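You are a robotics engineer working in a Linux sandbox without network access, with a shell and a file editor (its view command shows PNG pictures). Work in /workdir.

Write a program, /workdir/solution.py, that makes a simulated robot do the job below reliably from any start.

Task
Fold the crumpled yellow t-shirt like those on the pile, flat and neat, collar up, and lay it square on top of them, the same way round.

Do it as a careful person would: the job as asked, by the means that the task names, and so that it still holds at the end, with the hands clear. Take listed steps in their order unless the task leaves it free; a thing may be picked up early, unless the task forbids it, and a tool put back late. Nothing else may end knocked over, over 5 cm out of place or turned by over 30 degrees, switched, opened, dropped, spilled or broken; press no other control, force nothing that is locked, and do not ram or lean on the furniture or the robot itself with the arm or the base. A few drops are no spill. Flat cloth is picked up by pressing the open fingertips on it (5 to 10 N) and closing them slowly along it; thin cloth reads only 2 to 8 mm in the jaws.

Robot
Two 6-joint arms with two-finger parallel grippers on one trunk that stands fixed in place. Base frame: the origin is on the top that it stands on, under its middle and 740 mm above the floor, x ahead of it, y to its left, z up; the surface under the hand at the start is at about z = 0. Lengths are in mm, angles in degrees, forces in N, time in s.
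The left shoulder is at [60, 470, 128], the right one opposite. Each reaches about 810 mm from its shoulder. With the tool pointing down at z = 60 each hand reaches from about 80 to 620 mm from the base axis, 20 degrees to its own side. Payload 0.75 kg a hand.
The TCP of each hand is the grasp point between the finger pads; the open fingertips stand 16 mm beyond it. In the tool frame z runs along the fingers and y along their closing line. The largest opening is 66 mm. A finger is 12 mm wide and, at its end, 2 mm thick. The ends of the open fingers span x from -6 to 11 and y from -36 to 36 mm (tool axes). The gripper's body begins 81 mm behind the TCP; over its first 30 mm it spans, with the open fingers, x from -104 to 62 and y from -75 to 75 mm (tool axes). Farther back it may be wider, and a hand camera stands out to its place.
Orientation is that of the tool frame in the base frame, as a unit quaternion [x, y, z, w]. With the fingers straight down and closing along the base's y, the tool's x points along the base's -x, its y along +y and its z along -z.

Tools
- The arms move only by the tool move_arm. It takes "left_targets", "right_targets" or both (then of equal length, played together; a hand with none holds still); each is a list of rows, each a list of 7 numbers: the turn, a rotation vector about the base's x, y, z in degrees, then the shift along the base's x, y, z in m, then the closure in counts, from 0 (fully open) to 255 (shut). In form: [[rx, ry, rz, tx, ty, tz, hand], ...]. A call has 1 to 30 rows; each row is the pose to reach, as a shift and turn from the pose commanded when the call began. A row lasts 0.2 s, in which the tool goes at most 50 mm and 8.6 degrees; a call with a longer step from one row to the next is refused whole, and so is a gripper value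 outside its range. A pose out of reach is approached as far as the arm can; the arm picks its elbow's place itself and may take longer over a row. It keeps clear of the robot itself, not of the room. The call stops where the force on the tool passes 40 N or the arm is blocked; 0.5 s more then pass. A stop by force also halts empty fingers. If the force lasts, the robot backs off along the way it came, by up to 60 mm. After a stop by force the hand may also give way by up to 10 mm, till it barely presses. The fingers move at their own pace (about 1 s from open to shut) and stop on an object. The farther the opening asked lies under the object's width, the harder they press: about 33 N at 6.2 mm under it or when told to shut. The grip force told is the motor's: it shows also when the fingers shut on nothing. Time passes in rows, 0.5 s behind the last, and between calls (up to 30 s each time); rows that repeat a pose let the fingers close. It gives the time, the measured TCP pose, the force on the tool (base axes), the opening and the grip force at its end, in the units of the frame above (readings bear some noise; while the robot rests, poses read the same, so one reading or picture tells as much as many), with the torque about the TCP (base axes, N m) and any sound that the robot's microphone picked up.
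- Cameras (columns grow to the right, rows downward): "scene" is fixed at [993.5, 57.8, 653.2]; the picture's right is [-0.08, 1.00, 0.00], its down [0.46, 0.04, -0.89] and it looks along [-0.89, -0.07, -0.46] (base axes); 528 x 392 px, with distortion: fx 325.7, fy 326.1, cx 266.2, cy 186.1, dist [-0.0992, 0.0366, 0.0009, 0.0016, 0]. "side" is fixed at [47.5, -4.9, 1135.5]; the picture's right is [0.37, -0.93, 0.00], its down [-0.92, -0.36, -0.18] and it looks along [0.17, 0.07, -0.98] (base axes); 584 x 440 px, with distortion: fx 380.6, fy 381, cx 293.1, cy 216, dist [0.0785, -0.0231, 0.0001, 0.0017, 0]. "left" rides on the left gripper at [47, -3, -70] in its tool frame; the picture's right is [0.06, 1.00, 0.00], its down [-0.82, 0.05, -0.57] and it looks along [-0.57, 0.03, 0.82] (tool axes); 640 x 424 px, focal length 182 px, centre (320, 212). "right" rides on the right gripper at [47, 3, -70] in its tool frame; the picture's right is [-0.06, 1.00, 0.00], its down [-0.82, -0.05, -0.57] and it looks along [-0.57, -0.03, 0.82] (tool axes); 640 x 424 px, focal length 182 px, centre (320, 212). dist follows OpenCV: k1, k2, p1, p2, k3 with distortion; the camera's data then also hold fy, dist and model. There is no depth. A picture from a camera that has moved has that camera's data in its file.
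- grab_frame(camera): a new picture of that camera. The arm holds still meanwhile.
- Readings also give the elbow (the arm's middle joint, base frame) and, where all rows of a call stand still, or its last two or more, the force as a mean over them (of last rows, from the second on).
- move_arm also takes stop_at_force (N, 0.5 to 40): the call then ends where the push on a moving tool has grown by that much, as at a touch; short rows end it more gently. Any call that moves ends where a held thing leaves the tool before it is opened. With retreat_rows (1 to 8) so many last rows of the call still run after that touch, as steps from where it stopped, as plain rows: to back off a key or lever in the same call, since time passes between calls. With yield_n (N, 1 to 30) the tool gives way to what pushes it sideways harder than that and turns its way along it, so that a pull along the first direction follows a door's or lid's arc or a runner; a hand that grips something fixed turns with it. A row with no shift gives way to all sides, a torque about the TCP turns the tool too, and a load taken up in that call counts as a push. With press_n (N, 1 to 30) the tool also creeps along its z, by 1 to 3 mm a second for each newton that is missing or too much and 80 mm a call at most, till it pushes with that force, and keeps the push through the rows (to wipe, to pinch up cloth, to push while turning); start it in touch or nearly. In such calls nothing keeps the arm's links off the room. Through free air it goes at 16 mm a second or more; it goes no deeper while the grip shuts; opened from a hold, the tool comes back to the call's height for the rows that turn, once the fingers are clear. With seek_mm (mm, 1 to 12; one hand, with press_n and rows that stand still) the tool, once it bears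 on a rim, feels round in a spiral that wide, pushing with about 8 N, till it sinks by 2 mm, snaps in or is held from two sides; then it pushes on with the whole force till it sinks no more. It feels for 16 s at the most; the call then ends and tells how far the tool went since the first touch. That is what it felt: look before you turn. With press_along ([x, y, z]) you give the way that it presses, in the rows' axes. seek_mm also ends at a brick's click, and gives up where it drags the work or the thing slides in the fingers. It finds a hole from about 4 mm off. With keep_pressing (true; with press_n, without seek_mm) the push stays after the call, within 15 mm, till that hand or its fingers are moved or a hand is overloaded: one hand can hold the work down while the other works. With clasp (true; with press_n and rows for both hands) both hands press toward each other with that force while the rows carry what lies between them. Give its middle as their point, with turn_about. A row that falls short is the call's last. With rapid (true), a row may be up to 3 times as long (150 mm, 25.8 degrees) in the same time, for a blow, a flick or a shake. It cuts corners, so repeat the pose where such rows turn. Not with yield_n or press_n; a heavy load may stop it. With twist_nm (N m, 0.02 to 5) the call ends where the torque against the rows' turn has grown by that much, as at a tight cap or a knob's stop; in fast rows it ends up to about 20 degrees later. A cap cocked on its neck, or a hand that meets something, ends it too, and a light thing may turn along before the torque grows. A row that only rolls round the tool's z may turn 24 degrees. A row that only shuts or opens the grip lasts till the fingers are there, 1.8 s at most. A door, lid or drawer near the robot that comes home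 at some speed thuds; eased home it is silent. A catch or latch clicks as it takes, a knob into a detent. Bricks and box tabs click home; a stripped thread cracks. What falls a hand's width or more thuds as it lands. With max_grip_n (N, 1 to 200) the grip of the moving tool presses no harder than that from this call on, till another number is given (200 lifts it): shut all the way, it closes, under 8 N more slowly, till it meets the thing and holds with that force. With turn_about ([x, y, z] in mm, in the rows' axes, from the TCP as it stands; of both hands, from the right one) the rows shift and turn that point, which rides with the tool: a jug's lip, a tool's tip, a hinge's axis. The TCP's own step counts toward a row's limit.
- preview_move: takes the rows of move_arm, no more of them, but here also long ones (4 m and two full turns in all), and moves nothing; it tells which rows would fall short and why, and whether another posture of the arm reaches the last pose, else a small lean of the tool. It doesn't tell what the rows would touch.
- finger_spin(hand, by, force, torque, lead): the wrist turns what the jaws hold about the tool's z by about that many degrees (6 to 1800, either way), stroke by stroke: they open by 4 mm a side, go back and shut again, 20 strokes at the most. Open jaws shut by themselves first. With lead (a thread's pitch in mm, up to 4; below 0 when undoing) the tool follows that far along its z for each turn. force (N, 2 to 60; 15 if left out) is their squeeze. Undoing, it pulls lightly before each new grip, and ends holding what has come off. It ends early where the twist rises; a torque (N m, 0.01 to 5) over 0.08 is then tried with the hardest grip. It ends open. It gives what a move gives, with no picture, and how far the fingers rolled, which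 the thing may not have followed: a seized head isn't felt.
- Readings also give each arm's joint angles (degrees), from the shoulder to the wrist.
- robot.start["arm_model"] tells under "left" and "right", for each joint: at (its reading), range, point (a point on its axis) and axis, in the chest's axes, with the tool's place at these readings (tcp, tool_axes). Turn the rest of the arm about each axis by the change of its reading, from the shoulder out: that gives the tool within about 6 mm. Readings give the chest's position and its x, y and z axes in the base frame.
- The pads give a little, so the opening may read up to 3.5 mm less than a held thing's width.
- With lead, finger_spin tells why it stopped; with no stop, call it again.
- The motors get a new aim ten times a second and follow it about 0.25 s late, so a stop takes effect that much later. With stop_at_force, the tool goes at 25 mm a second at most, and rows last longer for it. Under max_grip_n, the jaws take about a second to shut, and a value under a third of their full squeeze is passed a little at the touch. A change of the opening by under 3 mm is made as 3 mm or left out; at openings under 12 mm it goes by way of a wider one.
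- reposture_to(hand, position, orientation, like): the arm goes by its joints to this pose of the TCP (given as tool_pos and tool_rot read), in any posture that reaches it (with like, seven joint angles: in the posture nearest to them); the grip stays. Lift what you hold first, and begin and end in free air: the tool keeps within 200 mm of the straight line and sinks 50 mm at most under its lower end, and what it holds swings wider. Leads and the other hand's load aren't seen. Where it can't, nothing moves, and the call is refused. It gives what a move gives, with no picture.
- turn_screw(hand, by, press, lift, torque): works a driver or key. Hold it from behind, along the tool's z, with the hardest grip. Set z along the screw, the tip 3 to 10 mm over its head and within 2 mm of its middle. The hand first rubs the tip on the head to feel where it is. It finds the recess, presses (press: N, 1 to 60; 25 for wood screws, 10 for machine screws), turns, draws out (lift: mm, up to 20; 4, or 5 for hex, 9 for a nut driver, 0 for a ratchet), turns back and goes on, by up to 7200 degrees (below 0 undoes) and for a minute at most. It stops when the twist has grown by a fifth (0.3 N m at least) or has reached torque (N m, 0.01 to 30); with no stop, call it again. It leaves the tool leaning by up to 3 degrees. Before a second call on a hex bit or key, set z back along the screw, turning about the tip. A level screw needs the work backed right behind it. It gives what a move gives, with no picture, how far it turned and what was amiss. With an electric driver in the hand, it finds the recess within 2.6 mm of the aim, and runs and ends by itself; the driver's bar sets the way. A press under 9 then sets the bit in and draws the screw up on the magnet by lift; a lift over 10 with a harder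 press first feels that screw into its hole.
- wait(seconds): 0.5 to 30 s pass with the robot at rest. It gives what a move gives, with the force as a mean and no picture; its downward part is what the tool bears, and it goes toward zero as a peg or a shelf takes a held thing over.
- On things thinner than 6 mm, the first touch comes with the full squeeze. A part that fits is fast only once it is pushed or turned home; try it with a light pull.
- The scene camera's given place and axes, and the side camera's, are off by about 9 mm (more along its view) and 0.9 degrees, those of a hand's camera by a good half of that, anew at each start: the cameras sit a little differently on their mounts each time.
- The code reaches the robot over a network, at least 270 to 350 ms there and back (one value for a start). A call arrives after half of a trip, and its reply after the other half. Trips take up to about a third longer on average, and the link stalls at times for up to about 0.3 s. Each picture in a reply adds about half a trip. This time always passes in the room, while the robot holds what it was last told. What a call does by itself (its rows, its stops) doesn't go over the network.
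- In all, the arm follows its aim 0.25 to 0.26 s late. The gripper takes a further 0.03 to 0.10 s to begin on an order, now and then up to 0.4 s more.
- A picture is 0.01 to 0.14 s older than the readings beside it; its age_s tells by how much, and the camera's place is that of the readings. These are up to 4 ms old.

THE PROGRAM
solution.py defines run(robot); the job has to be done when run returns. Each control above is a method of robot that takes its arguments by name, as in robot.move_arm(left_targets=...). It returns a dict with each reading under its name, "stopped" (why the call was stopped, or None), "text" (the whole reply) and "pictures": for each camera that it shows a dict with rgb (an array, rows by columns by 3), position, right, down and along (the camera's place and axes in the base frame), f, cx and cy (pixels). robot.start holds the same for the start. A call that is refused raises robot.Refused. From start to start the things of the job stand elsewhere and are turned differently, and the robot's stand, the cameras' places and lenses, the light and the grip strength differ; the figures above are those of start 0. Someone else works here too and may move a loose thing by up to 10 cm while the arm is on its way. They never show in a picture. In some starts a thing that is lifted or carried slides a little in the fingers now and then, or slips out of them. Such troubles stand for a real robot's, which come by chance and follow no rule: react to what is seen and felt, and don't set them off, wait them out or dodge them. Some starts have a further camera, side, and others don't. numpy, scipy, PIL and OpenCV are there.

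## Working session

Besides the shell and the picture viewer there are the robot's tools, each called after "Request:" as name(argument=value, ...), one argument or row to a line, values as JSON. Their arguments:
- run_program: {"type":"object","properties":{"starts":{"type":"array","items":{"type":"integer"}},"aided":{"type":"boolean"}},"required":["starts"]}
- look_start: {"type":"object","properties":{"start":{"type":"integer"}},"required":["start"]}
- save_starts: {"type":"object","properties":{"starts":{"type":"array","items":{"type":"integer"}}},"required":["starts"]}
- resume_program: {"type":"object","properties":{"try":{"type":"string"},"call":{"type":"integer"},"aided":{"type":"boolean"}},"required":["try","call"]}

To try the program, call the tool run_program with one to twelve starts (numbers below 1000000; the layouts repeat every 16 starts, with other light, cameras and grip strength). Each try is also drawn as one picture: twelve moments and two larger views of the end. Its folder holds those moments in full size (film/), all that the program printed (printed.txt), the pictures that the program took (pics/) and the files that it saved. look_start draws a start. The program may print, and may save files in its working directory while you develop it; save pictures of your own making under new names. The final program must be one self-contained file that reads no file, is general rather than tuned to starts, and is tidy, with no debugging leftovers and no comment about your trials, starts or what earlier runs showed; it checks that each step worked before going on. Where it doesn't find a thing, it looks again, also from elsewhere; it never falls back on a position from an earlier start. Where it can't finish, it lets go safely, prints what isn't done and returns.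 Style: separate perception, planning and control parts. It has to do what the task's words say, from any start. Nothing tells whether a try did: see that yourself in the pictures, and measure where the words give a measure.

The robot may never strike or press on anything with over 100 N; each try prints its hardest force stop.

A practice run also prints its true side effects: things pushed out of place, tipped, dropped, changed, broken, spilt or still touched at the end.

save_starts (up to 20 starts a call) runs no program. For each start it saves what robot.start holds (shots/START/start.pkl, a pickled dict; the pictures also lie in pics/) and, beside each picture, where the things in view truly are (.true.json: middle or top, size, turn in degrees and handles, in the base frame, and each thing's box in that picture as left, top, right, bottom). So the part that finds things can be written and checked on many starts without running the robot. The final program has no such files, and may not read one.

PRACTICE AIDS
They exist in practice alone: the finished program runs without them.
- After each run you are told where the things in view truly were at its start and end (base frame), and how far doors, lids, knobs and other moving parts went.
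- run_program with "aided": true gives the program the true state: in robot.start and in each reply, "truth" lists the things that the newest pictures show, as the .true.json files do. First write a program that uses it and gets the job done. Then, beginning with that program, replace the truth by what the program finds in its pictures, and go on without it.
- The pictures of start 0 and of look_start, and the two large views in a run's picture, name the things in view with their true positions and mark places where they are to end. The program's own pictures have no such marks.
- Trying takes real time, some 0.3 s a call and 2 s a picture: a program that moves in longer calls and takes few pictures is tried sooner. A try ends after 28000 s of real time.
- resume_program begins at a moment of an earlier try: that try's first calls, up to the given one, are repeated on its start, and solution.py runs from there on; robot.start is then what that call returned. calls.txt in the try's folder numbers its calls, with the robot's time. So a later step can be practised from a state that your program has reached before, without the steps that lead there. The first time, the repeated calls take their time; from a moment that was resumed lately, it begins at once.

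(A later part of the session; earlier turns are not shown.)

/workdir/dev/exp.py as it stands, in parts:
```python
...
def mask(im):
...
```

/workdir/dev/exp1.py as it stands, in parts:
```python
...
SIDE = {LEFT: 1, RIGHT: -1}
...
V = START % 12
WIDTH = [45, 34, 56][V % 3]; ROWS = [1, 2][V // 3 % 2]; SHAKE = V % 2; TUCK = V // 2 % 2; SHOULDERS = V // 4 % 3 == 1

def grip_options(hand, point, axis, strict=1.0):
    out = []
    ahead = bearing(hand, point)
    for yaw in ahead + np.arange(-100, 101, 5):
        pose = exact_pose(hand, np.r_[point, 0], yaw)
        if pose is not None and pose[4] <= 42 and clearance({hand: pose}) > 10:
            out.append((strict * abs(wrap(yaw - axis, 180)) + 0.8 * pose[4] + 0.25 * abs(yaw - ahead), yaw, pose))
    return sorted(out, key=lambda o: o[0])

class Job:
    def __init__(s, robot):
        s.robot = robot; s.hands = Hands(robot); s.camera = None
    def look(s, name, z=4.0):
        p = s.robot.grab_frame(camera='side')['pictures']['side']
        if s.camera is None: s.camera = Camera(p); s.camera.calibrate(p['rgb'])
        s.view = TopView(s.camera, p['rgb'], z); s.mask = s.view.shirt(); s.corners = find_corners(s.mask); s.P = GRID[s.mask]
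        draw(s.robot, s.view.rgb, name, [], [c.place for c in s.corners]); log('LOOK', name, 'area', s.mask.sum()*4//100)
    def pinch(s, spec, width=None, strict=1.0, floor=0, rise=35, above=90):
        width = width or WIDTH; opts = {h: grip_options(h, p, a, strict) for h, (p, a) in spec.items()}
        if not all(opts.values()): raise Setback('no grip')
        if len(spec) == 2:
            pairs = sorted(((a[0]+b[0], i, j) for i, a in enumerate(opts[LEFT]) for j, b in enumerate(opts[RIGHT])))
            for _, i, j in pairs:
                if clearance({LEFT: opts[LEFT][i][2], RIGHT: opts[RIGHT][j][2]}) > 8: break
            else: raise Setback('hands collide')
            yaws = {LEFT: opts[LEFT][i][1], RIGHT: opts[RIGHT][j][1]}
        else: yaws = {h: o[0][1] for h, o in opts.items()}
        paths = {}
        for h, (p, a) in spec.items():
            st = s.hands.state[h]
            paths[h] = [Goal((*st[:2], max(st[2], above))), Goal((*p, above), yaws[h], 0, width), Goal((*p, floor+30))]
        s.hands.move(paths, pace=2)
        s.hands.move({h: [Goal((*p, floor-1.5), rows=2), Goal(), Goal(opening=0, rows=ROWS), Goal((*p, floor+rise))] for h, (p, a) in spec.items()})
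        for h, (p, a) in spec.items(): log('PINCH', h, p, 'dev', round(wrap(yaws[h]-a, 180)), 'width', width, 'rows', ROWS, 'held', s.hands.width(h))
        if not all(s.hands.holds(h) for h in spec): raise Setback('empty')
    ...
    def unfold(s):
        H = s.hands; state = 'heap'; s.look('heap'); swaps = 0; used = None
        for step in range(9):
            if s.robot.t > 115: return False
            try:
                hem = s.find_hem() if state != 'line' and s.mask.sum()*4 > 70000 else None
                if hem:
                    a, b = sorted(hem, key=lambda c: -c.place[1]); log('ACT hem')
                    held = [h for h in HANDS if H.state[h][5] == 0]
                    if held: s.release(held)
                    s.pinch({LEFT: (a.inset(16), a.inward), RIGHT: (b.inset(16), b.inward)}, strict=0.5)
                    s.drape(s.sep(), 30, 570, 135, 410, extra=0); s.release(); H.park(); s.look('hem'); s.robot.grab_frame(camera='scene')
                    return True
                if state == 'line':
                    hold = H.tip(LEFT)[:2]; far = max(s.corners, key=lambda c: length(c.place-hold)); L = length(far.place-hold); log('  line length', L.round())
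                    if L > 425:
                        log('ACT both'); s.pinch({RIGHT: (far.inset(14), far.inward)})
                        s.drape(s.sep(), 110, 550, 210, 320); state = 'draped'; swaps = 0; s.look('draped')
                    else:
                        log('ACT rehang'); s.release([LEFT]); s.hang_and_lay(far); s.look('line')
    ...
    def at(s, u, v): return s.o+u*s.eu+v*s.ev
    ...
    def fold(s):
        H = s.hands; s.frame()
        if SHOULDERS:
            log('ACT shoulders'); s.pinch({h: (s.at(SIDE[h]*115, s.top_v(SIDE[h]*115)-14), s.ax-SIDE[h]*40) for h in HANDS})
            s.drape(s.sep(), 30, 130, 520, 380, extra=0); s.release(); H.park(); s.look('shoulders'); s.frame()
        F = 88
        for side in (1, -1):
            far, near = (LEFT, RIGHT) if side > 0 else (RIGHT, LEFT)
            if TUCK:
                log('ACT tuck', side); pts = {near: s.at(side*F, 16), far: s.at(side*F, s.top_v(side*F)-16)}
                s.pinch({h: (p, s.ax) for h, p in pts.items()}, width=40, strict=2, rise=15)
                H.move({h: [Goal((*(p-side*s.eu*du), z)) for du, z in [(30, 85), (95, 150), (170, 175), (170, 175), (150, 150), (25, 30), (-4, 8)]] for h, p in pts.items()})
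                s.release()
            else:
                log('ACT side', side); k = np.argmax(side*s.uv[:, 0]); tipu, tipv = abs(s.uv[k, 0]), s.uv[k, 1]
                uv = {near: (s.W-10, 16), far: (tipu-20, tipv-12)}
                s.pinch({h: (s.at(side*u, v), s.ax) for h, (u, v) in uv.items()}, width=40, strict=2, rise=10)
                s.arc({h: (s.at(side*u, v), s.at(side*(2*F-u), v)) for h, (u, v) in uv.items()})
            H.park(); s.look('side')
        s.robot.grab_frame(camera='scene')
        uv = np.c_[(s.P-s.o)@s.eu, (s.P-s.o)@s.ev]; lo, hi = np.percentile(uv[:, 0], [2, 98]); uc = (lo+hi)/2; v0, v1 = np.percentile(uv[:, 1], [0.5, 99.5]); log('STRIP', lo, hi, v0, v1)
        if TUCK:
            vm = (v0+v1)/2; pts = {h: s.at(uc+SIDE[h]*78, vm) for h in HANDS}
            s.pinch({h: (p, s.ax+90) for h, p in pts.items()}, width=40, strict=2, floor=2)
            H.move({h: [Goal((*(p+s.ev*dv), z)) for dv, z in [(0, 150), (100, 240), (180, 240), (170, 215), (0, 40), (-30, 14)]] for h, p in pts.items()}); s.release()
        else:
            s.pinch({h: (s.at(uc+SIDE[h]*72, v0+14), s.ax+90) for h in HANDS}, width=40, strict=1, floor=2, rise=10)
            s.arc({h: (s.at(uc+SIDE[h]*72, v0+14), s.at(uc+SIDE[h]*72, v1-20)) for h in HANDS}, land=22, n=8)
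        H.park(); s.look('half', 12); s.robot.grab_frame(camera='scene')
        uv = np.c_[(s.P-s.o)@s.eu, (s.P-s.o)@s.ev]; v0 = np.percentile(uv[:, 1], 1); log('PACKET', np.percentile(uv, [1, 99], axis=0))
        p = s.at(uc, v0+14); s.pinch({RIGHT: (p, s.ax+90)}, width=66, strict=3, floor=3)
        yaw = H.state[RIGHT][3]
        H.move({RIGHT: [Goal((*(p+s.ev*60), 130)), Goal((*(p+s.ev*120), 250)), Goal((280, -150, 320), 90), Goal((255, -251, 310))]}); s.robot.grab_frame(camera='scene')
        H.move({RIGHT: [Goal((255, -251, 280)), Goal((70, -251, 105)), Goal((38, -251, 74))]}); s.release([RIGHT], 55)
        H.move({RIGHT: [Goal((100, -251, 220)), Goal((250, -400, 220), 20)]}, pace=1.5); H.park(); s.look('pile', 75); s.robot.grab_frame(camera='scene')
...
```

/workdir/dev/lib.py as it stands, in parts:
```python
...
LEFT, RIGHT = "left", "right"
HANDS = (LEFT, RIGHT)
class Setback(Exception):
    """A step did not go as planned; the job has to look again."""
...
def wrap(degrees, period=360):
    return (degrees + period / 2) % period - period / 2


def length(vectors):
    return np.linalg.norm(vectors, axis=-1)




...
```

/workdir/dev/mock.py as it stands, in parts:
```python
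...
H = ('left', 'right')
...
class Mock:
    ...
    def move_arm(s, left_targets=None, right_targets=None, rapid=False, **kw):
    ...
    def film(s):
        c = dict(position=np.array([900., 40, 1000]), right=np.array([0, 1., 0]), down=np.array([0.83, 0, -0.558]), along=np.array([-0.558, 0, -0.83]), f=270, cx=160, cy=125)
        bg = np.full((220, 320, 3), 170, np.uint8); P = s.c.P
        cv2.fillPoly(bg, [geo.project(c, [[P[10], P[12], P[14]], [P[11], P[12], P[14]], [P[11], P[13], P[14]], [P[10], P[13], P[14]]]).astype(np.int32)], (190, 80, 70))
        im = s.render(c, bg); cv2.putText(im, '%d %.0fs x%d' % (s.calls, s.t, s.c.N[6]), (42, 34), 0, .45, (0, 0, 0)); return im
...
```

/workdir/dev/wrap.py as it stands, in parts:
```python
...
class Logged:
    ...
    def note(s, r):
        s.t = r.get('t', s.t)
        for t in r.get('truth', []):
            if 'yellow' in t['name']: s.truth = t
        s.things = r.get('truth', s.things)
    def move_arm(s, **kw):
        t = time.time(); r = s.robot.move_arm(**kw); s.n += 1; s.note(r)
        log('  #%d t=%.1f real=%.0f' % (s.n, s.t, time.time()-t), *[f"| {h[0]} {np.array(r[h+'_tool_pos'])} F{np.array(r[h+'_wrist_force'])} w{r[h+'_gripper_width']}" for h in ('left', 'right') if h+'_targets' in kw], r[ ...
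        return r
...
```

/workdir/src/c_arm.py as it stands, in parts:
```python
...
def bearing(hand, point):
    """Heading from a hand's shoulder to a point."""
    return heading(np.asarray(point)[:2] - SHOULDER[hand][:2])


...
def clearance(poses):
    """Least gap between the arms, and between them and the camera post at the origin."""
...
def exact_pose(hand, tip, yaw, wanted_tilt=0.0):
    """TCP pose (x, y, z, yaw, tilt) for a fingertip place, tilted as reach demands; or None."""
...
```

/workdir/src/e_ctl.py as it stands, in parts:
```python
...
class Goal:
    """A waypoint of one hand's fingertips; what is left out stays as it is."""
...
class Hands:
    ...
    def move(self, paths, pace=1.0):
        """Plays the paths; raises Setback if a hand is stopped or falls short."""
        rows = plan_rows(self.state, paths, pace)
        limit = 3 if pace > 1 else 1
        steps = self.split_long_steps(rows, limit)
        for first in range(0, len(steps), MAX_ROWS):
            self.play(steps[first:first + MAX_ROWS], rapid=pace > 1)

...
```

View /workdir/view/a.png

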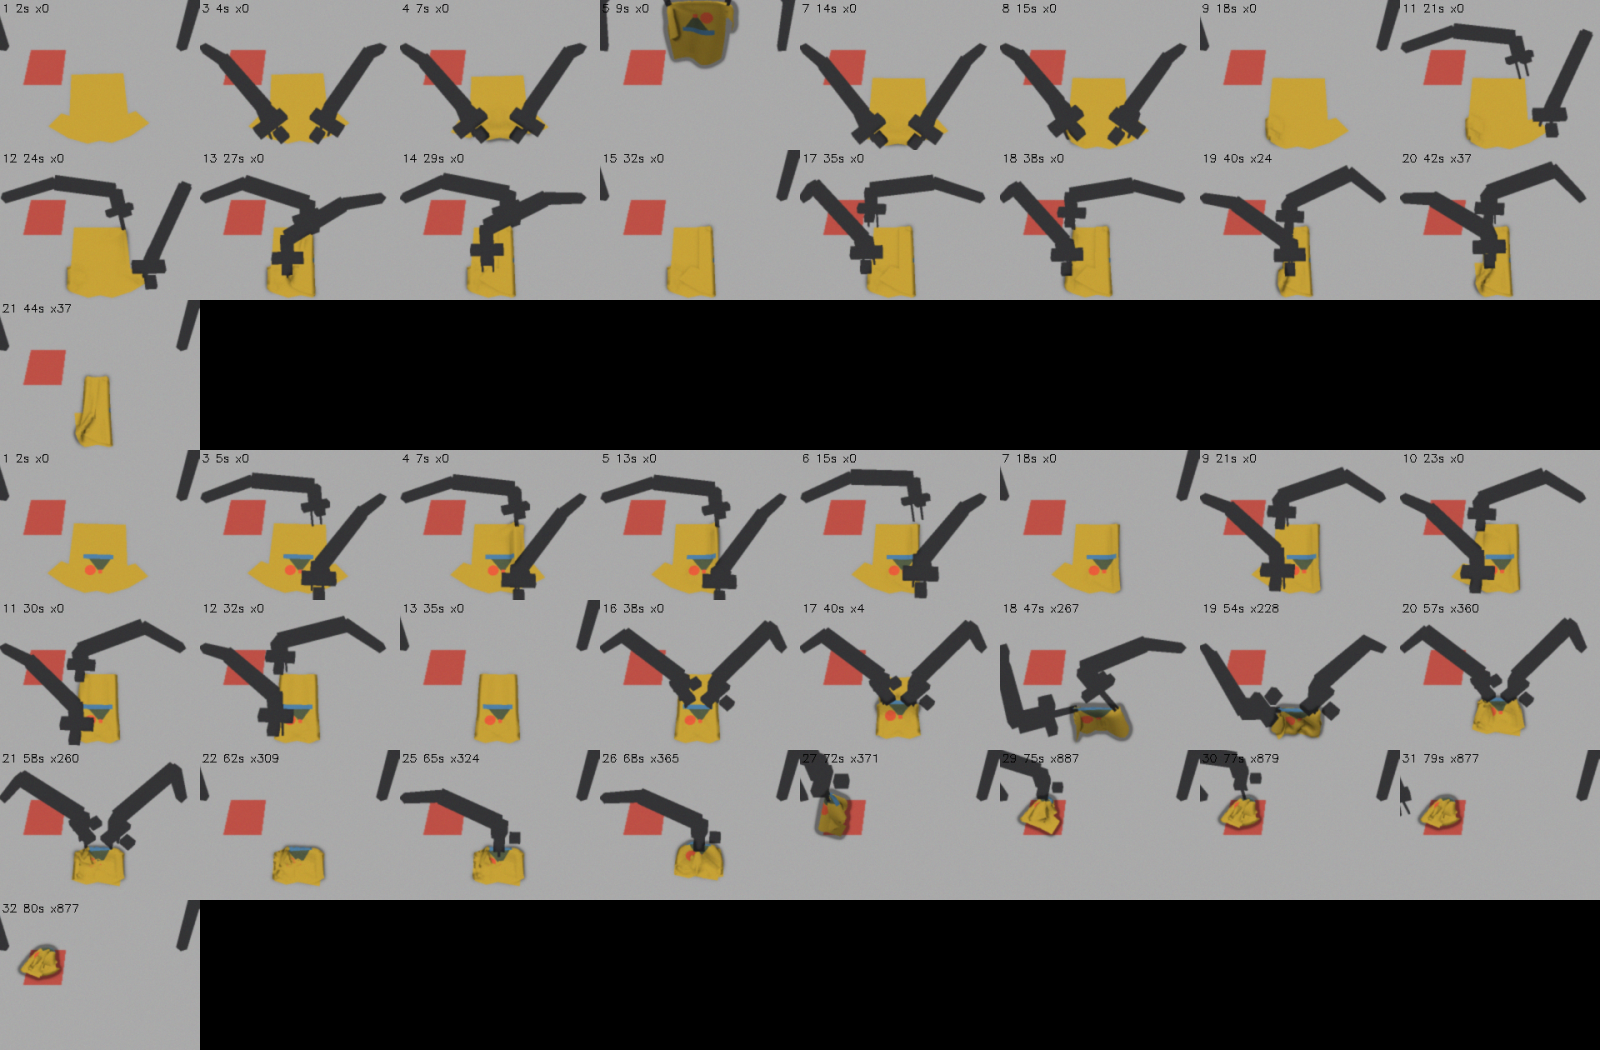

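```bash
cd /workdir; python3 - <<'E'
s=open('dev/exp1.py').read()
s=s.replace("""    for yaw in ahead + np.arange(-100, 101, 5):
        pose = exact_pose(hand, np.r_[point, 0], yaw)
        if pose is not None and pose[4] <= 42 and clearance({hand: pose}) > 10:
            out.append((strict * abs(wrap(yaw - axis, 180)) + 0.8 * pose[4] + 0.25 * abs(yaw - ahead), yaw, pose))""","""    for yaw in ahead + np.arange(-100, 101, 5):
      for tilt in (0, 30):
        pose = exact_pose(hand, np.r_[point, 0], yaw, tilt)
        if pose is not None and pose[4] <= 42 and clearance({hand: pose}) > 10:
            out.append((strict * abs(wrap(yaw - axis, 180)) + 0.8 * pose[4] + 0.25 * abs(yaw - ahead), (yaw, tilt), pose))""")
s=s.replace("Goal((*p, above), yaws[h], 0, width)","Goal((*p, above), *yaws[h], width)").replace("round(wrap(yaws[h]-a, 180))","round(wrap(yaws[h][0]-a, 180)), 'tilt', yaws[h][1]")
s=s.replace("opts[RIGHT][j][2]}) > 8","opts[RIGHT][j][2]}) > 20")
s=s.replace("SHOULDERS = V // 4 % 3 == 1","SHOULDERS = V in (5, 6)")
s=s.replace("30, 570, 135, 410","25, 580, 150, 410").replace("30, 130, 520, 380","25, 160, 535, 380").replace("s.robot.t > 115","s.robot.t > 95")
s=s.replace("[(0, 150), (100, 240), (180, 240), (170, 215), (0, 40), (-30, 14)]","[(0, 120), (40, 235), (20, 205), (-165, 40), (-190, 14)]")
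s=s.replace("s.at(uc+SIDE[h]*72, v0+14), s.ax+90)","s.at(uc+SIDE[h]*72, v0+14), s.ax-SIDE[h]*70)")
s=s.replace("width=40, strict=1, floor=2, rise=10","width=40, strict=2, floor=2, rise=10")
s=s.replace("Goal((*p, above), *yaws[h], width), Goal((*p, floor+30))]","Goal((*p, above), *yaws[h], width), Goal((*p, floor+30))]")
open('dev/exp1.py','w').write(s)
E
export FLAT=1; (python3 dev/mock.py 4 dev/exp1.py "flat=(350,25,2,0)" & python3 dev/mock.py 3 dev/exp1.py "flat=(350,25,-2,1)"; wait); grep -v '  #' mock/m_start4/log.txt mock/m_start3/log.txt -h; python3 -c "
import cv2,numpy as np
cv2.imwrite('view/a.png',np.vstack([cv2.imread(f'mock/m_start{k}/film.png') for k in (4,3)]))"; unset FLAT;  (python3 dev/mock.py 1 dev/exp1.py & python3 dev/mock.py 7 dev/exp1.py; wait); grep -h 'ACT\|SETB\|END\|length' mock/m_start1/log.txt mock/m_start7/log.txt
```

```text
MOCK clearance call 3 -23
MOCK clearance call 5 -5
MOCK clearance call 6 -20
MOCK clearance call 7 -20
mock 3 sim 67 real 36
MOCK clearance call 9 -47
MOCK clearance call 10 3
MOCK clearance call 11 -7
MOCK clearance call 12 -40
MOCK clearance call 13 -40
mock 4 sim 64 real 38
VARIANT 34 2 shake 0 tuck 0 shoulders False
LOOK flat area 1284
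FRAME [148.  17.] W 290 L 398 axis 2 u -241.0 239.0
ACT side 1
PINCH right [159. 153.] dev 29 tilt 0 width 40 rows 2 held 3.5
PINCH left [433. 248.] dev 2 tilt 0 width 40 rows 2 held 2.5
LOOK side area 976
ACT side -1
PINCH left [ 170. -117.] dev -7 tilt 0 width 40 rows 2 held 3.0
PINCH right [ 451. -192.] dev -2 tilt 0 width 40 rows 2 held 3.5
LOOK side area 609
STRIP -74.24203918654153 74.62892662655536 -9.915799006701954 380.26290209579327
PINCH left [150.  89.] dev 1 tilt 30 width 40 rows 2 held 4.5
PINCH right [155. -55.] dev 0 tilt 30 width 40 rows 2 held 5.5
LOOK half area 319
PACKET [[-78. 218.]
 [ 76. 424.]]
PINCH right [380.  26.] dev 0 tilt 0 width 66 rows 2 held 12
LOOK pile area 311
VARIANT 45 2 shake 1 tuck 1 shoulders False
LOOK flat area 1283
FRAME [161.  38.] W 288 L 400 axis -1 u -241.0 239.0
ACT tuck 1
PINCH right [179. 125.] dev 10 tilt 0 width 40 rows 2 held 3.5
PINCH left [536. 117.] dev 0 tilt 0 width 40 rows 2 held 4.0
LOOK side area 1007
ACT tuck -1
PINCH left [175. -51.] dev -1 tilt 0 width 40 rows 2 held 4.0
PINCH right [532. -59.] dev 2 tilt 0 width 40 rows 2 held 3.5
LOOK side area 818
STRIP -100.72797592208707 100.28617945282157 3.7932696822739866 392.0985871107271
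PINCH left [361. 111.] dev 1 tilt 30 width 40 rows 2 held 7.0
PINCH right [358. -45.] dev 1 tilt 30 width 40 rows 2 held 4.0
LOOK half area 525
PACKET [[-143.    3.]
 [ 136.  190.]]
PINCH right [179.  37.] dev -2 tilt 0 width 66 rows 2 held 9.5
LOOK pile area 311
MOCK clearance call 36 4
MOCK overstretch 23
MOCK overstretch 26
MOCK overstretch 27
MOCK overstretch 29
MOCK overstretch 25
MOCK overstretch 21
MOCK overstretch 20
MOCK overstretch 20
MOCK overstretch 23
MOCK overstretch 27
MOCK overstretch 30
MOCK overstretch 30
MOCK overstretch 30
MOCK overstretch 31
MOCK overstretch 31
MOCK overstretch 31
MOCK overstretch 32
MOCK overstretch 31
MOCK overstretch 31
MOCK overstretch 31
MOCK overstretch 31
MOCK overstretch 30
MOCK overstretch 29
MOCK overstretch 29
MOCK overstretch 29
MOCK overstretch 29
MOCK overstretch 29
MOCK overstretch 29
MOCK overstretch 29
MOCK overstretch 29
mock 1 sim 94 real 81
MOCK overstretch 19
MOCK overstretch 18
mock 7 sim 108 real 90
ACT hang [252. -54.] 0.35
  line length 331.0
ACT rehang
  line length 398.0
ACT rehang
  line length 441.0
ACT both
ACT hem
ACT side 1
END empty
ACT hang [91. 86.] 0.34
  line length 145.0
ACT rehang
SETBACK empty
ACT hang [232. 413.] 0.27
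  line length 389.0
ACT rehang
  line length 428.0
ACT both
ACT apex right 336.0 [342.  11.]
ACT apex right 449.0 [ 411. -128.]
```

View /workdir/view/a.png

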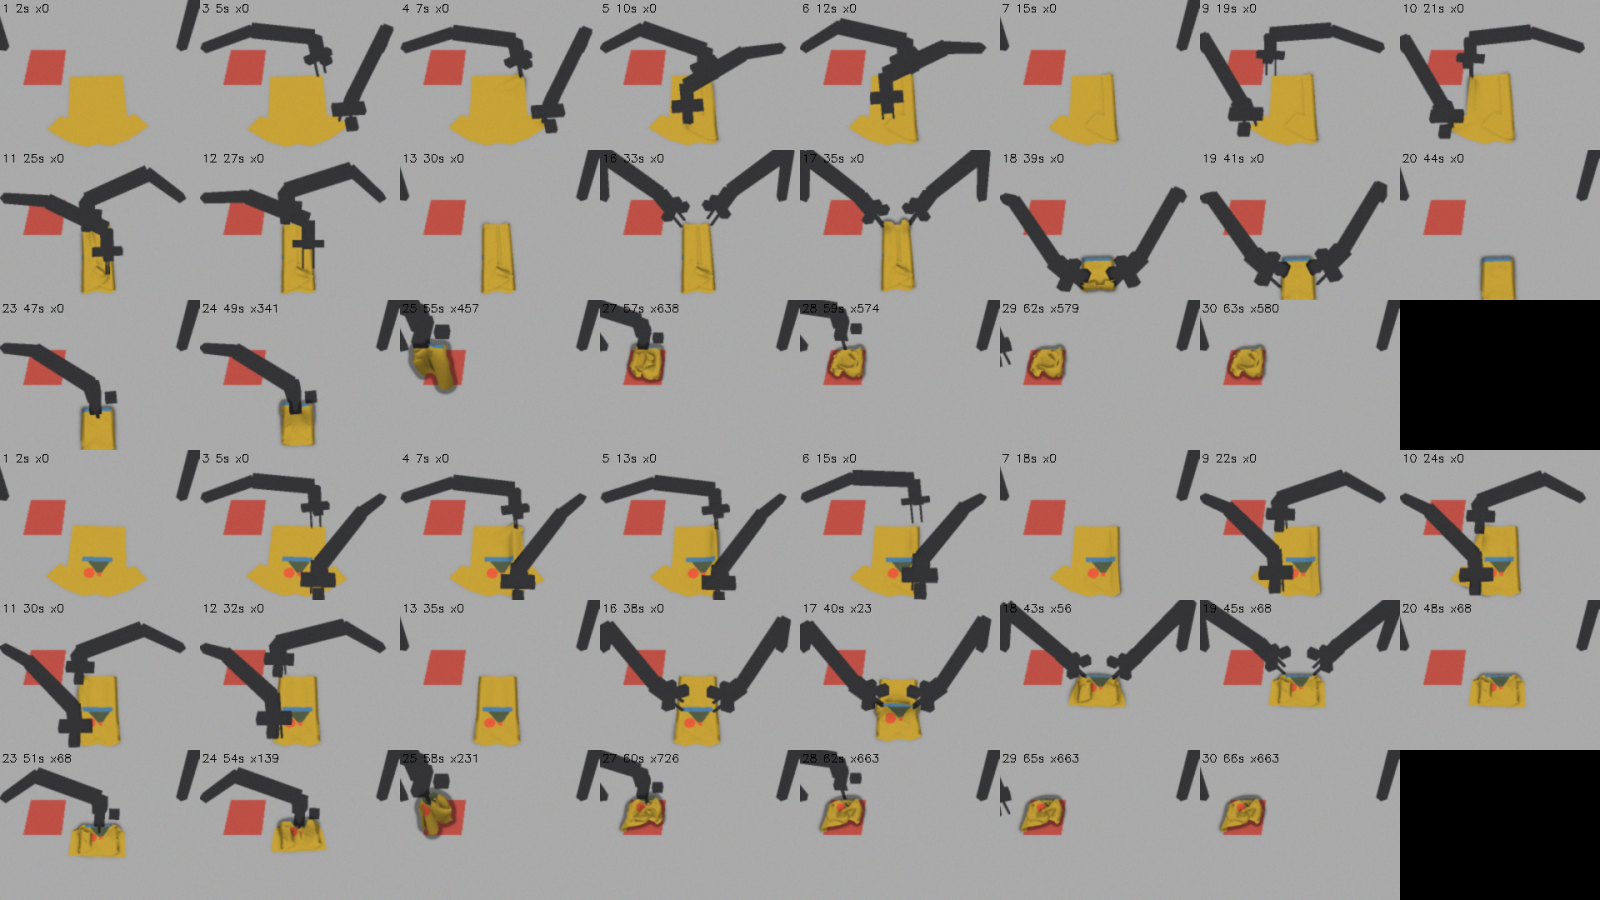

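```bash
cd /workdir; python3 - <<'E'
s=open('dev/exp1.py').read()
a=s.index("def grip_options"); b=s.index("class Job")
s=s[:a]+'''def grip_options(hand, point, axis, strict=1.0, period=180, z=0):
    out = []
    ahead = bearing(hand, point)
    for yaw in ahead + np.arange(-100, 101, 5):
      for tilt in (0, 30):
        poses = [exact_pose(hand, np.r_[point, z+dz], yaw, tilt) for dz in (0, 70)]
        if all(p is not None and p[4] <= lim and clearance({hand: p}) > 15 for p, lim in zip(poses, (42+z*0.2, 55+z*0.2))):
            out.append((strict * abs(wrap(yaw - axis, period)) + 0.5 * (poses[0][4]+poses[1][4]) + 0.25 * abs(yaw - ahead), (yaw, tilt), poses))
    return sorted(out, key=lambda o: o[0])
def choose(spec, **k):
    opts = {h: grip_options(h, p, a, **k) for h, (p, a) in spec.items()}
    if not all(opts.values()): raise Setback('no grip')
    if len(spec) == 1: return {h: o[0][1] for h, o in opts.items()}
    for _, i, j in sorted(((a[0]+b[0], i, j) for i, a in enumerate(opts[LEFT]) for j, b in enumerate(opts[RIGHT])))[:1500]:
        if all(clearance({LEFT: a, RIGHT: b}) > 20 for a, b in zip(opts[LEFT][i][2], opts[RIGHT][j][2])): return {LEFT: opts[LEFT][i][1], RIGHT: opts[RIGHT][j][1]}
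    raise Setback('hands collide')

'''+s[b:]
a=s.index("        width = width or WIDTH;"); b=s.index("        paths = {}\n        for h, (p, a) in spec.items():\n            st")
s=s[:a]+"        width = width or WIDTH; yaws = choose(spec, strict=strict)\n"+s[b:]
s=s.replace("""        paths = {}
        for h, (p, q) in spec.items():
            r = length(q-p)/2
            paths[h] = [Goal((*(p+(q-p)*(1-np.cos(a))/2), land+0.7*r*np.sin(a)**1.2)) for a in np.linspace(0, np.pi-1e-6, n+1)[1:]]""","""        paths = {}; ends = choose({h: (q, s.hands.state[h][3]) for h, (p, q) in spec.items()}, strict=1, period=360)
        for h, (p, q) in spec.items():
            r = length(q-p)/2; y0 = s.hands.state[h][3:5]
            paths[h] = [Goal((*(p+(q-p)*(1-np.cos(a))/2), land+0.7*r*np.sin(a)**1.2), *(y0+(ends[h]-y0)*min(1, a/2.2))) for a in np.linspace(0, np.pi-1e-6, n+1)[1:]]""")
s=s.replace("""                H.move({h: [Goal((*(p-side*s.eu*du), z)) for du, z in [(30, 85), (95, 150), (170, 175), (170, 175), (150, 150), (25, 30), (-4, 8)]] for h, p in pts.items()})""",
"""                mid = choose({h: (p-side*s.eu*170, H.state[h][3]) for h, p in pts.items()}, period=360, z=120); y0 = {h: H.state[h][3:5] for h in HANDS}
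                H.move({h: [Goal((*(p-side*s.eu*du), z), *(y0[h]+(mid[h]-y0[h])*min(1, z/150))) for du, z in [(30, 85), (95, 150), (170, 175), (170, 175), (150, 150), (25, 30), (-4, 8)]] for h, p in pts.items()})""")
s=s.replace("TUCK = V // 2 % 2","TUCK = V % 4 == 3").replace("SHOULDERS = V in (5, 6)","SHOULDERS = V in (5,)")
s=s.replace("s.mask.sum()*4 > 70000","s.mask.sum()*4 > 80000")
open('dev/exp1.py','w').write(s)
E
export FLAT=1; (python3 dev/mock.py 4 dev/exp1.py "flat=(350,25,2,0)" & python3 dev/mock.py 3 dev/exp1.py "flat=(350,25,-2,1)"; wait); grep -v '  #' mock/m_start4/log.txt mock/m_start3/log.txt -h | grep 'PINCH\|END\|STRIP'
```

```text
mock 3 sim 64 real 37
mock 4 sim 62 real 42
PINCH right [159. 153.] dev 34 tilt 0 width 40 rows 2 held 3.5
PINCH left [433. 248.] dev 2 tilt 0 width 40 rows 2 held 2.5
PINCH left [ 170. -117.] dev -17 tilt 0 width 40 rows 2 held 3.0
PINCH right [ 451. -192.] dev -2 tilt 0 width 40 rows 2 held 3.5
STRIP -73.98942579486474 75.46461924156402 -9.925970115166516 380.75935109688544
PINCH left [149.  90.] dev 1 tilt 30 width 40 rows 2 held 4.5
PINCH right [155. -54.] dev 0 tilt 30 width 40 rows 2 held 5.5
PINCH right [381.  27.] dev 0 tilt 0 width 66 rows 2 held 12
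PINCH right [179. 125.] dev 20 tilt 0 width 40 rows 2 held 3.0
PINCH left [536. 117.] dev 0 tilt 0 width 40 rows 2 held 4.0
PINCH left [175. -51.] dev -1 tilt 0 width 40 rows 2 held 3.5
PINCH right [532. -59.] dev 2 tilt 0 width 40 rows 2 held 3.5
STRIP -101.39838301841712 95.2536987440586 3.4410703001386462 393.78617344447775
PINCH left [362. 108.] dev 1 tilt 30 width 40 rows 2 held 6.0
PINCH right [358. -48.] dev 1 tilt 30 width 40 rows 2 held 6.5
PINCH right [177.  34.] dev -2 tilt 0 width 66 rows 2 held 9.0
```

```bash
cd /workdir; python3 - <<'E'
s=open('dev/wrap.py').read()
s=s.replace("t = time.time(); r = s.robot.move_arm(**kw); s.n += 1; s.note(r)","t = time.time(); cpu = time.process_time()-s.cpu; r = s.robot.move_arm(**kw); s.n += 1; s.note(r)")
s=s.replace("'  #%d t=%.1f real=%.0f' % (s.n, s.t, time.time()-t)","'  #%d t=%.1f real=%.0f cpu=%.1f' % (s.n, s.t, time.time()-t, cpu)")
s=s.replace("        s.t = r.get('t', s.t)","        s.t = r.get('t', s.t); s.cpu = time.process_time()")
open('dev/wrap.py','w').write(s)
E
FLAT=1 python3 dev/mock.py 4 dev/exp1.py "flat=(350,25,2,0)"; grep -o 'cpu=[0-9.]*' mock/m_start4/log.txt | tr '\n' ' '; cp dev/exp1.py solution.py
```

```text
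mock 4 sim 62 real 39
cpu=0.0 cpu=0.5 cpu=0.1 cpu=0.3 cpu=0.0 cpu=0.0 cpu=0.4 cpu=0.1 cpu=0.3 cpu=0.0 cpu=0.0 cpu=0.3 cpu=0.1 cpu=0.3 cpu=0.0 cpu=0.0 cpu=0.1 cpu=0.0 cpu=0.0 cpu=0.0 cpu=0.0 cpu=0.0 cpu=0.0 
```

Request:
run_program(
  starts=[0,1,2,3,4,5,6,7,8,9,10,11],
  aided=true,
)

```text
start 0: the program ran to its end; ended at 103 s after 43 calls; force stops 0; side effects: none; picture: runs/007_start0/film.png
truly, at the start (base frame, mm): yellow t-shirt middle [162.0, 74.0, 22.0], its own corners (two of the hem, then the upper outer ends) [[109.0, 58.0, 3.0], [167.0, 79.0, 2.0], [186.0, 8.0, 1.0], [135.0, 194.0, 2.0]], the middle of its top edge [213.0, 102.0, 2.0], 22% lying open; flat washing basket middle [485.0, -390.0, 38.0], turned 0.0 degrees; folded red t-shirt middle [135.0, -251.0, 52.0], turned -90.0 degrees; mug middle [565.0, 590.0, 48.0], turned 110.0 degrees; folded white t-shirt middle [143.0, -245.0, 31.0], turned -89.0 degrees; orange middle [575.0, -170.0, 35.0], turned -90.0 degrees; folded teal t-shirt middle [135.0, -253.0, 10.0], turned -91.0 degrees
truly, at the end (base frame, mm): yellow t-shirt middle [339.0, 300.0, 11.0], its own corners (two of the hem, then the upper outer ends) [[279.0, 237.0, 6.0], [477.0, 107.0, 2.0], [286.0, 103.0, 11.0], [270.0, 551.0, 19.0]], the middle of its top edge [263.0, 303.0, 7.0], 47% lying open; flat washing basket middle [485.0, -390.0, 38.0], turned 0.0 degrees; mug middle [565.0, 590.0, 48.0], turned 110.0 degrees; folded red t-shirt middle [136.0, -256.0, 52.0], turned -95.0 degrees; folded white t-shirt middle [142.0, -253.0, 31.0], turned -93.0 degrees; folded teal t-shirt middle [135.0, -258.0, 10.0], turned -94.0 degrees

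start 1: the program ran to its end; ended at 109 s after 41 calls; force stops 0; side effects: child tee is still touched; picture: runs/007_start1/film.png
truly, at the start (base frame, mm): yellow t-shirt middle [198.0, 61.0, 22.0], its own corners (two of the hem, then the upper outer ends) [[147.0, 39.0, 3.0], [203.0, 66.0, 2.0], [229.0, -2.0, 1.0], [158.0, 177.0, 2.0]], the middle of its top edge [245.0, 94.0, 2.0], 22% lying open; flat washing basket middle [485.0, -390.0, 38.0], turned 0.0 degrees; folded red t-shirt middle [135.0, -251.0, 52.0], turned -90.0 degrees; folded white t-shirt middle [143.0, -245.0, 31.0], turned -89.0 degrees; orange middle [575.0, -170.0, 35.0], turned -90.0 degrees; folded teal t-shirt middle [135.0, -253.0, 10.0], turned -91.0 degrees; mug middle [565.0, 590.0, 48.0], turned 110.0 degrees
truly, at the end (base frame, mm): yellow t-shirt middle [357.0, 320.0, 15.0], its own corners (two of the hem, then the upper outer ends) [[336.0, 201.0, 2.0], [435.0, 108.0, 5.0], [378.0, 259.0, 1.0], [322.0, 468.0, 1.0]], the middle of its top edge [344.0, 491.0, 17.0], 39% lying open; mug middle [565.0, 590.0, 48.0], turned 110.0 degrees; flat washing basket middle [485.0, -390.0, 38.0], turned 0.0 degrees; folded red t-shirt middle [135.0, -251.0, 52.0], turned -90.0 degrees; folded white t-shirt middle [143.0, -245.0, 31.0], turned -89.0 degrees; folded teal t-shirt middle [135.0, -253.0, 10.0], turned -91.0 degrees

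start 2: the program ran to its end; ended at 110 s after 43 calls; force stops 0; side effects: child tee is still touched; picture: runs/007_start2/film.png
truly, at the start (base frame, mm): yellow t-shirt middle [161.0, 77.0, 22.0], its own corners (two of the hem, then the upper outer ends) [[105.0, 74.0, 3.0], [167.0, 81.0, 2.0], [168.0, 7.0, 1.0], [162.0, 200.0, 2.0]], the middle of its top edge [216.0, 93.0, 2.0], 22% lying open; flat washing basket middle [485.0, -390.0, 38.0], turned 0.0 degrees; folded red t-shirt middle [135.0, -251.0, 52.0], turned -90.0 degrees; folded white t-shirt middle [143.0, -245.0, 31.0], turned -89.0 degrees; orange middle [575.0, -170.0, 35.0], turned -90.0 degrees; folded teal t-shirt middle [135.0, -253.0, 10.0], turned -91.0 degrees; mug middle [565.0, 590.0, 48.0], turned 110.0 degrees
truly, at the end (base frame, mm): yellow t-shirt middle [334.0, 313.0, 14.0], its own corners (two of the hem, then the upper outer ends) [[382.0, 76.0, 2.0], [430.0, 167.0, 2.0], [390.0, 398.0, 30.0], [308.0, 284.0, 1.0]], the middle of its top edge [253.0, 462.0, 2.0], 42% lying open; mug middle [565.0, 590.0, 48.0], turned 110.0 degrees; flat washing basket middle [485.0, -390.0, 38.0], turned 0.0 degrees; folded red t-shirt middle [136.0, -252.0, 52.0], turned -92.0 degrees; folded white t-shirt middle [143.0, -247.0, 31.0], turned -90.0 degrees; folded teal t-shirt middle [135.0, -254.0, 10.0], turned -92.0 degrees

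start 3: the program ran to its end; ended at 111 s after 40 calls; force stops 0; side effects: child tee is still touched; picture: runs/007_start3/film.png
truly, at the start (base frame, mm): yellow t-shirt middle [145.0, 144.0, 22.0], its own corners (two of the hem, then the upper outer ends) [[89.0, 143.0, 3.0], [151.0, 148.0, 2.0], [150.0, 74.0, 1.0], [150.0, 267.0, 2.0]], the middle of its top edge [201.0, 158.0, 2.0], 22% lying open; flat washing basket middle [485.0, -390.0, 38.0], turned 0.0 degrees; folded red t-shirt middle [135.0, -251.0, 52.0], turned -90.0 degrees; folded white t-shirt middle [143.0, -245.0, 31.0], turned -89.0 degrees; orange middle [575.0, -170.0, 35.0], turned -90.0 degrees; mug middle [565.0, 590.0, 48.0], turned 110.0 degrees; folded teal t-shirt middle [135.0, -253.0, 10.0], turned -91.0 degrees
truly, at the end (base frame, mm): yellow t-shirt middle [265.0, 72.0, 9.0], its own corners (two of the hem, then the upper outer ends) [[405.0, 150.0, 6.0], [217.0, 328.0, 14.0], [431.0, 141.0, 1.0], [241.0, -103.0, 23.0]], the middle of its top edge [308.0, -84.0, 3.0], 49% lying open; folded white t-shirt middle [141.0, -248.0, 31.0], turned -90.0 degrees; folded teal t-shirt middle [135.0, -255.0, 10.0], turned -92.0 degrees; folded red t-shirt middle [135.0, -253.0, 52.0], turned -92.0 degrees; orange middle [575.0, -170.0, 35.0], turned -90.0 degrees; flat washing basket middle [485.0, -390.0, 38.0], turned 0.0 degrees; mug middle [565.0, 590.0, 48.0], turned 110.0 degrees

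start 4: the program ran to its end; ended at 98 s after 44 calls; force stops 0; side effects: none; picture: runs/007_start4/film.png
truly, at the start (base frame, mm): yellow t-shirt middle [217.0, 75.0, 22.0], its own corners (two of the hem, then the upper outer ends) [[162.0, 74.0, 3.0], [224.0, 79.0, 2.0], [223.0, 5.0, 1.0], [224.0, 198.0, 2.0]], the middle of its top edge [274.0, 89.0, 2.0], 22% lying open; flat washing basket middle [485.0, -390.0, 38.0], turned 0.0 degrees; folded red t-shirt middle [135.0, -251.0, 52.0], turned -90.0 degrees; mug middle [565.0, 590.0, 48.0], turned 110.0 degrees; folded white t-shirt middle [143.0, -245.0, 31.0], turned -89.0 degrees; orange middle [575.0, -170.0, 35.0], turned -90.0 degrees; folded teal t-shirt middle [135.0, -253.0, 10.0], turned -91.0 degrees
truly, at the end (base frame, mm): yellow t-shirt middle [305.0, 86.0, 6.0], its own corners (two of the hem, then the upper outer ends) [[213.0, 306.0, 9.0], [434.0, 280.0, 2.0], [481.0, -40.0, 16.0], [323.0, -3.0, 22.0]], the middle of its top edge [240.0, -68.0, 14.0], 72% lying open; flat washing basket middle [485.0, -390.0, 38.0], turned 0.0 degrees; mug middle [565.0, 590.0, 48.0], turned 110.0 degrees; folded red t-shirt middle [135.0, -251.0, 52.0], turned -90.0 degrees; folded white t-shirt middle [143.0, -245.0, 31.0], turned -89.0 degrees; folded teal t-shirt middle [135.0, -253.0, 10.0], turned -91.0 degrees

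start 5: the program ran to its end; ended at 114 s after 41 calls; force stops 0; side effects: child tee is still touched; picture: runs/007_start5/film.png
truly, at the start (base frame, mm): yellow t-shirt middle [184.0, 84.0, 22.0], its own corners (two of the hem, then the upper outer ends) [[137.0, 54.0, 3.0], [187.0, 90.0, 2.0], [225.0, 27.0, 1.0], [125.0, 192.0, 2.0]], the middle of its top edge [225.0, 125.0, 2.0], 22% lying open; flat washing basket middle [485.0, -390.0, 38.0], turned 0.0 degrees; folded red t-shirt middle [135.0, -251.0, 52.0], turned -90.0 degrees; folded white t-shirt middle [143.0, -245.0, 31.0], turned -89.0 degrees; orange middle [575.0, -170.0, 35.0], turned -90.0 degrees; folded teal t-shirt middle [135.0, -253.0, 10.0], turned -91.0 degrees
truly, at the end (base frame, mm): yellow t-shirt middle [369.0, 322.0, 19.0], its own corners (two of the hem, then the upper outer ends) [[362.0, 190.0, 8.0], [423.0, 139.0, 2.0], [386.0, 320.0, 1.0], [323.0, 491.0, 1.0]], the middle of its top edge [351.0, 490.0, 44.0], 30% lying open; mug middle [565.0, 590.0, 48.0], turned 110.0 degrees; flat washing basket middle [485.0, -390.0, 38.0], turned 0.0 degrees; folded red t-shirt middle [135.0, -251.0, 52.0], turned -90.0 degrees; folded white t-shirt middle [143.0, -245.0, 31.0], turned -89.0 degrees; folded teal t-shirt middle [135.0, -253.0, 10.0], turned -91.0 degrees

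start 6: the program ran to its end; ended at 116 s after 47 calls; force stops 0; side effects: none; picture: runs/007_start6/film.png
truly, at the start (base frame, mm): yellow t-shirt middle [166.0, 82.0, 22.0], its own corners (two of the hem, then the upper outer ends) [[111.0, 82.0, 3.0], [172.0, 86.0, 2.0], [171.0, 12.0, 1.0], [174.0, 205.0, 2.0]], the middle of its top edge [223.0, 95.0, 2.0], 22% lying open; flat washing basket middle [485.0, -390.0, 38.0], turned 0.0 degrees; folded red t-shirt middle [135.0, -251.0, 52.0], turned -90.0 degrees; folded white t-shirt middle [143.0, -245.0, 31.0], turned -89.0 degrees; orange middle [575.0, -170.0, 35.0], turned -90.0 degrees; folded teal t-shirt middle [135.0, -253.0, 10.0], turned -91.0 degrees
truly, at the end (base frame, mm): yellow t-shirt middle [301.0, 52.0, 11.0], its own corners (two of the hem, then the upper outer ends) [[155.0, 136.0, 19.0], [170.0, -13.0, 25.0], [448.0, 66.0, 15.0], [389.0, 32.0, 17.0]], the middle of its top edge [480.0, 77.0, 2.0], 40% lying open; folded white t-shirt middle [141.0, -261.0, 31.0], turned -96.0 degrees; folded teal t-shirt middle [135.0, -265.0, 10.0], turned -97.0 degrees; folded red t-shirt middle [134.0, -262.0, 52.0], turned -98.0 degrees

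start 7: the program ran to its end; ended at 145 s after 51 calls; force stops 0; side effects: child tee is still touched; picture: runs/007_start7/film.png
truly, at the start (base frame, mm): yellow t-shirt middle [106.0, 149.0, 22.0], its own corners (two of the hem, then the upper outer ends) [[52.0, 139.0, 3.0], [112.0, 153.0, 2.0], [123.0, 81.0, 1.0], [92.0, 271.0, 2.0]], the middle of its top edge [159.0, 171.0, 2.0], 22% lying open; flat washing basket middle [485.0, -390.0, 38.0], turned 0.0 degrees; folded red t-shirt middle [135.0, -251.0, 52.0], turned -90.0 degrees; mug middle [565.0, 590.0, 48.0], turned 110.0 degrees; folded white t-shirt middle [143.0, -245.0, 31.0], turned -89.0 degrees; orange middle [575.0, -170.0, 35.0], turned -90.0 degrees; folded teal t-shirt middle [135.0, -253.0, 10.0], turned -91.0 degrees
truly, at the end (base frame, mm): yellow t-shirt middle [326.0, 14.0, 10.0], its own corners (two of the hem, then the upper outer ends) [[205.0, 90.0, 2.0], [163.0, -83.0, 24.0], [423.0, 45.0, 6.0], [430.0, -35.0, 1.0]], the middle of its top edge [506.0, 15.0, 2.0], 46% lying open; folded white t-shirt middle [141.0, -255.0, 31.0], turned -93.0 degrees; folded red t-shirt middle [135.0, -258.0, 52.0], turned -96.0 degrees; folded teal t-shirt middle [135.0, -260.0, 10.0], turned -95.0 degrees; orange middle [575.0, -170.0, 35.0], turned -90.0 degrees; flat washing basket middle [485.0, -390.0, 38.0], turned 0.0 degrees

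start 8: the program ran to its end; ended at 72 s after 27 calls; force stops 0; side effects: child tee is still touched; picture: runs/007_start8/film.png
truly, at the start (base frame, mm): yellow t-shirt middle [178.0, 84.0, 22.0], its own corners (two of the hem, then the upper outer ends) [[140.0, 44.0, 3.0], [180.0, 91.0, 2.0], [232.0, 39.0, 1.0], [95.0, 175.0, 2.0]], the middle of its top edge [208.0, 134.0, 2.0], 22% lying open; flat washing basket middle [485.0, -390.0, 38.0], turned 0.0 degrees; folded red t-shirt middle [135.0, -251.0, 52.0], turned -90.0 degrees; folded white t-shirt middle [143.0, -245.0, 31.0], turned -89.0 degrees; orange middle [575.0, -170.0, 35.0], turned -90.0 degrees; folded teal t-shirt middle [135.0, -253.0, 10.0], turned -91.0 degrees; mug middle [565.0, 590.0, 48.0], turned 110.0 degrees
truly, at the end (base frame, mm): yellow t-shirt middle [250.0, -11.0, 9.0], its own corners (two of the hem, then the upper outer ends) [[276.0, -34.0, 32.0], [208.0, -154.0, 18.0], [140.0, 184.0, 28.0], [483.0, -90.0, 1.0]], the middle of its top edge [347.0, 131.0, 10.0], 58% lying open; orange middle [575.0, -170.0, 35.0], turned -90.0 degrees; folded white t-shirt middle [141.0, -249.0, 31.0], turned -90.0 degrees; folded teal t-shirt middle [135.0, -255.0, 10.0], turned -92.0 degrees; folded red t-shirt middle [134.0, -254.0, 52.0], turned -92.0 degrees

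start 9: the program crashed; ended at 77 s after 27 calls; force stops 0; side effects: none; picture: runs/007_start9/film.png
truly, at the start (base frame, mm): yellow t-shirt middle [158.0, 151.0, 22.0], its own corners (two of the hem, then the upper outer ends) [[105.0, 134.0, 3.0], [163.0, 156.0, 2.0], [182.0, 85.0, 1.0], [130.0, 270.0, 2.0]], the middle of its top edge [208.0, 179.0, 2.0], 22% lying open; flat washing basket middle [485.0, -390.0, 38.0], turned 0.0 degrees; folded red t-shirt middle [135.0, -251.0, 52.0], turned -90.0 degrees; mug middle [565.0, 590.0, 48.0], turned 110.0 degrees; folded white t-shirt middle [143.0, -245.0, 31.0], turned -89.0 degrees; orange middle [575.0, -170.0, 35.0], turned -90.0 degrees; folded teal t-shirt middle [135.0, -253.0, 10.0], turned -91.0 degrees
truly, at the end (base frame, mm): yellow t-shirt middle [265.0, 9.0, 10.0], its own corners (two of the hem, then the upper outer ends) [[314.0, -45.0, 26.0], [200.0, -143.0, 7.0], [171.0, 160.0, 16.0], [466.0, -63.0, 2.0]], the middle of its top edge [339.0, 162.0, 7.0], 62% lying open; flat washing basket middle [485.0, -390.0, 38.0], turned 0.0 degrees; mug middle [565.0, 590.0, 48.0], turned 110.0 degrees; folded red t-shirt middle [134.0, -256.0, 52.0], turned -95.0 degrees; folded white t-shirt middle [141.0, -251.0, 31.0], turned -92.0 degrees; folded teal t-shirt middle [135.0, -258.0, 10.0], turned -94.0 degrees
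Traceback (most recent call last):
  File "solution.py", line 180, in run
    elif job.unfold(): job.fold()
                       ~~~~~~~~^^
  File "solution.py", line 140, in fold
    H = s.hands; s.frame()
                 ~~~~~~~^^
  File "solution.py", line 127, in frame
    e = np.array([[uv[abs(uv[:, 1]-v) < 3, 0].min(), uv[abs(uv[:, 1]-v) < 3, 0].max()] for v in vs]); k, b = np.polyfit(vs, e.mean(1), 1)
                   ~~~~~~~~~~~~~~~~~~~~~~~~~~~~~~^^
ValueError: zero-size array to reduction operation minimum which has no identity

start 10: the program ran to its end; ended at 149 s after 57 calls; force stops 0; side effects: none; picture: runs/007_start10/film.png
truly, at the start (base frame, mm): yellow t-shirt middle [180.0, 98.0, 22.0], its own corners (two of the hem, then the upper outer ends) [[125.0, 89.0, 3.0], [185.0, 102.0, 2.0], [195.0, 29.0, 1.0], [169.0, 220.0, 2.0]], the middle of its top edge [234.0, 119.0, 2.0], 22% lying open; flat washing basket middle [485.0, -390.0, 38.0], turned 0.0 degrees; folded red t-shirt middle [135.0, -251.0, 52.0], turned -90.0 degrees; folded white t-shirt middle [143.0, -245.0, 31.0], turned -89.0 degrees; orange middle [575.0, -170.0, 35.0], turned -90.0 degrees; folded teal t-shirt middle [135.0, -253.0, 10.0], turned -91.0 degrees; mug middle [565.0, 590.0, 48.0], turned 110.0 degrees
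truly, at the end (base frame, mm): yellow t-shirt middle [320.0, 11.0, 10.0], its own corners (two of the hem, then the upper outer ends) [[146.0, -19.0, 23.0], [178.0, 54.0, 35.0], [440.0, -26.0, 21.0], [429.0, 44.0, 33.0]], the middle of its top edge [517.0, 7.0, 2.0], 41% lying open; folded white t-shirt middle [143.0, -245.0, 31.0], turned -89.0 degrees; folded teal t-shirt middle [135.0, -253.0, 10.0], turned -91.0 degrees; folded red t-shirt middle [135.0, -252.0, 52.0], turned -90.0 degrees

start 11: the program ran to its end; ended at 173 s after 65 calls; force stops 0; side effects: none; picture: runs/007_start11/film.png
truly, at the start (base frame, mm): yellow t-shirt middle [204.0, 130.0, 22.0], its own corners (two of the hem, then the upper outer ends) [[151.0, 112.0, 3.0], [208.0, 135.0, 2.0], [229.0, 64.0, 1.0], [173.0, 249.0, 2.0]], the middle of its top edge [253.0, 159.0, 2.0], 22% lying open; flat washing basket middle [485.0, -390.0, 38.0], turned 0.0 degrees; folded red t-shirt middle [135.0, -251.0, 52.0], turned -90.0 degrees; folded white t-shirt middle [143.0, -245.0, 31.0], turned -89.0 degrees; orange middle [575.0, -170.0, 35.0], turned -90.0 degrees; folded teal t-shirt middle [135.0, -253.0, 10.0], turned -91.0 degrees; mug middle [565.0, 590.0, 48.0], turned 110.0 degrees
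truly, at the end (base frame, mm): yellow t-shirt middle [139.0, -247.0, 81.0], its own corners (two of the hem, then the upper outer ends) [[230.0, -248.0, 64.0], [157.0, -277.0, 64.0], [191.0, -261.0, 95.0], [259.0, -190.0, 37.0]], the middle of its top edge [212.0, -302.0, 75.0], 26% lying open; flat washing basket middle [485.0, -390.0, 38.0], turned 0.0 degrees; mug middle [565.0, 590.0, 48.0], turned 110.0 degrees; folded red t-shirt middle [134.0, -254.0, 52.0], turned -92.0 degrees; folded white t-shirt middle [141.0, -249.0, 31.0], turned -90.0 degrees; folded teal t-shirt middle [135.0, -255.0, 10.0], turned -92.0 degrees
```

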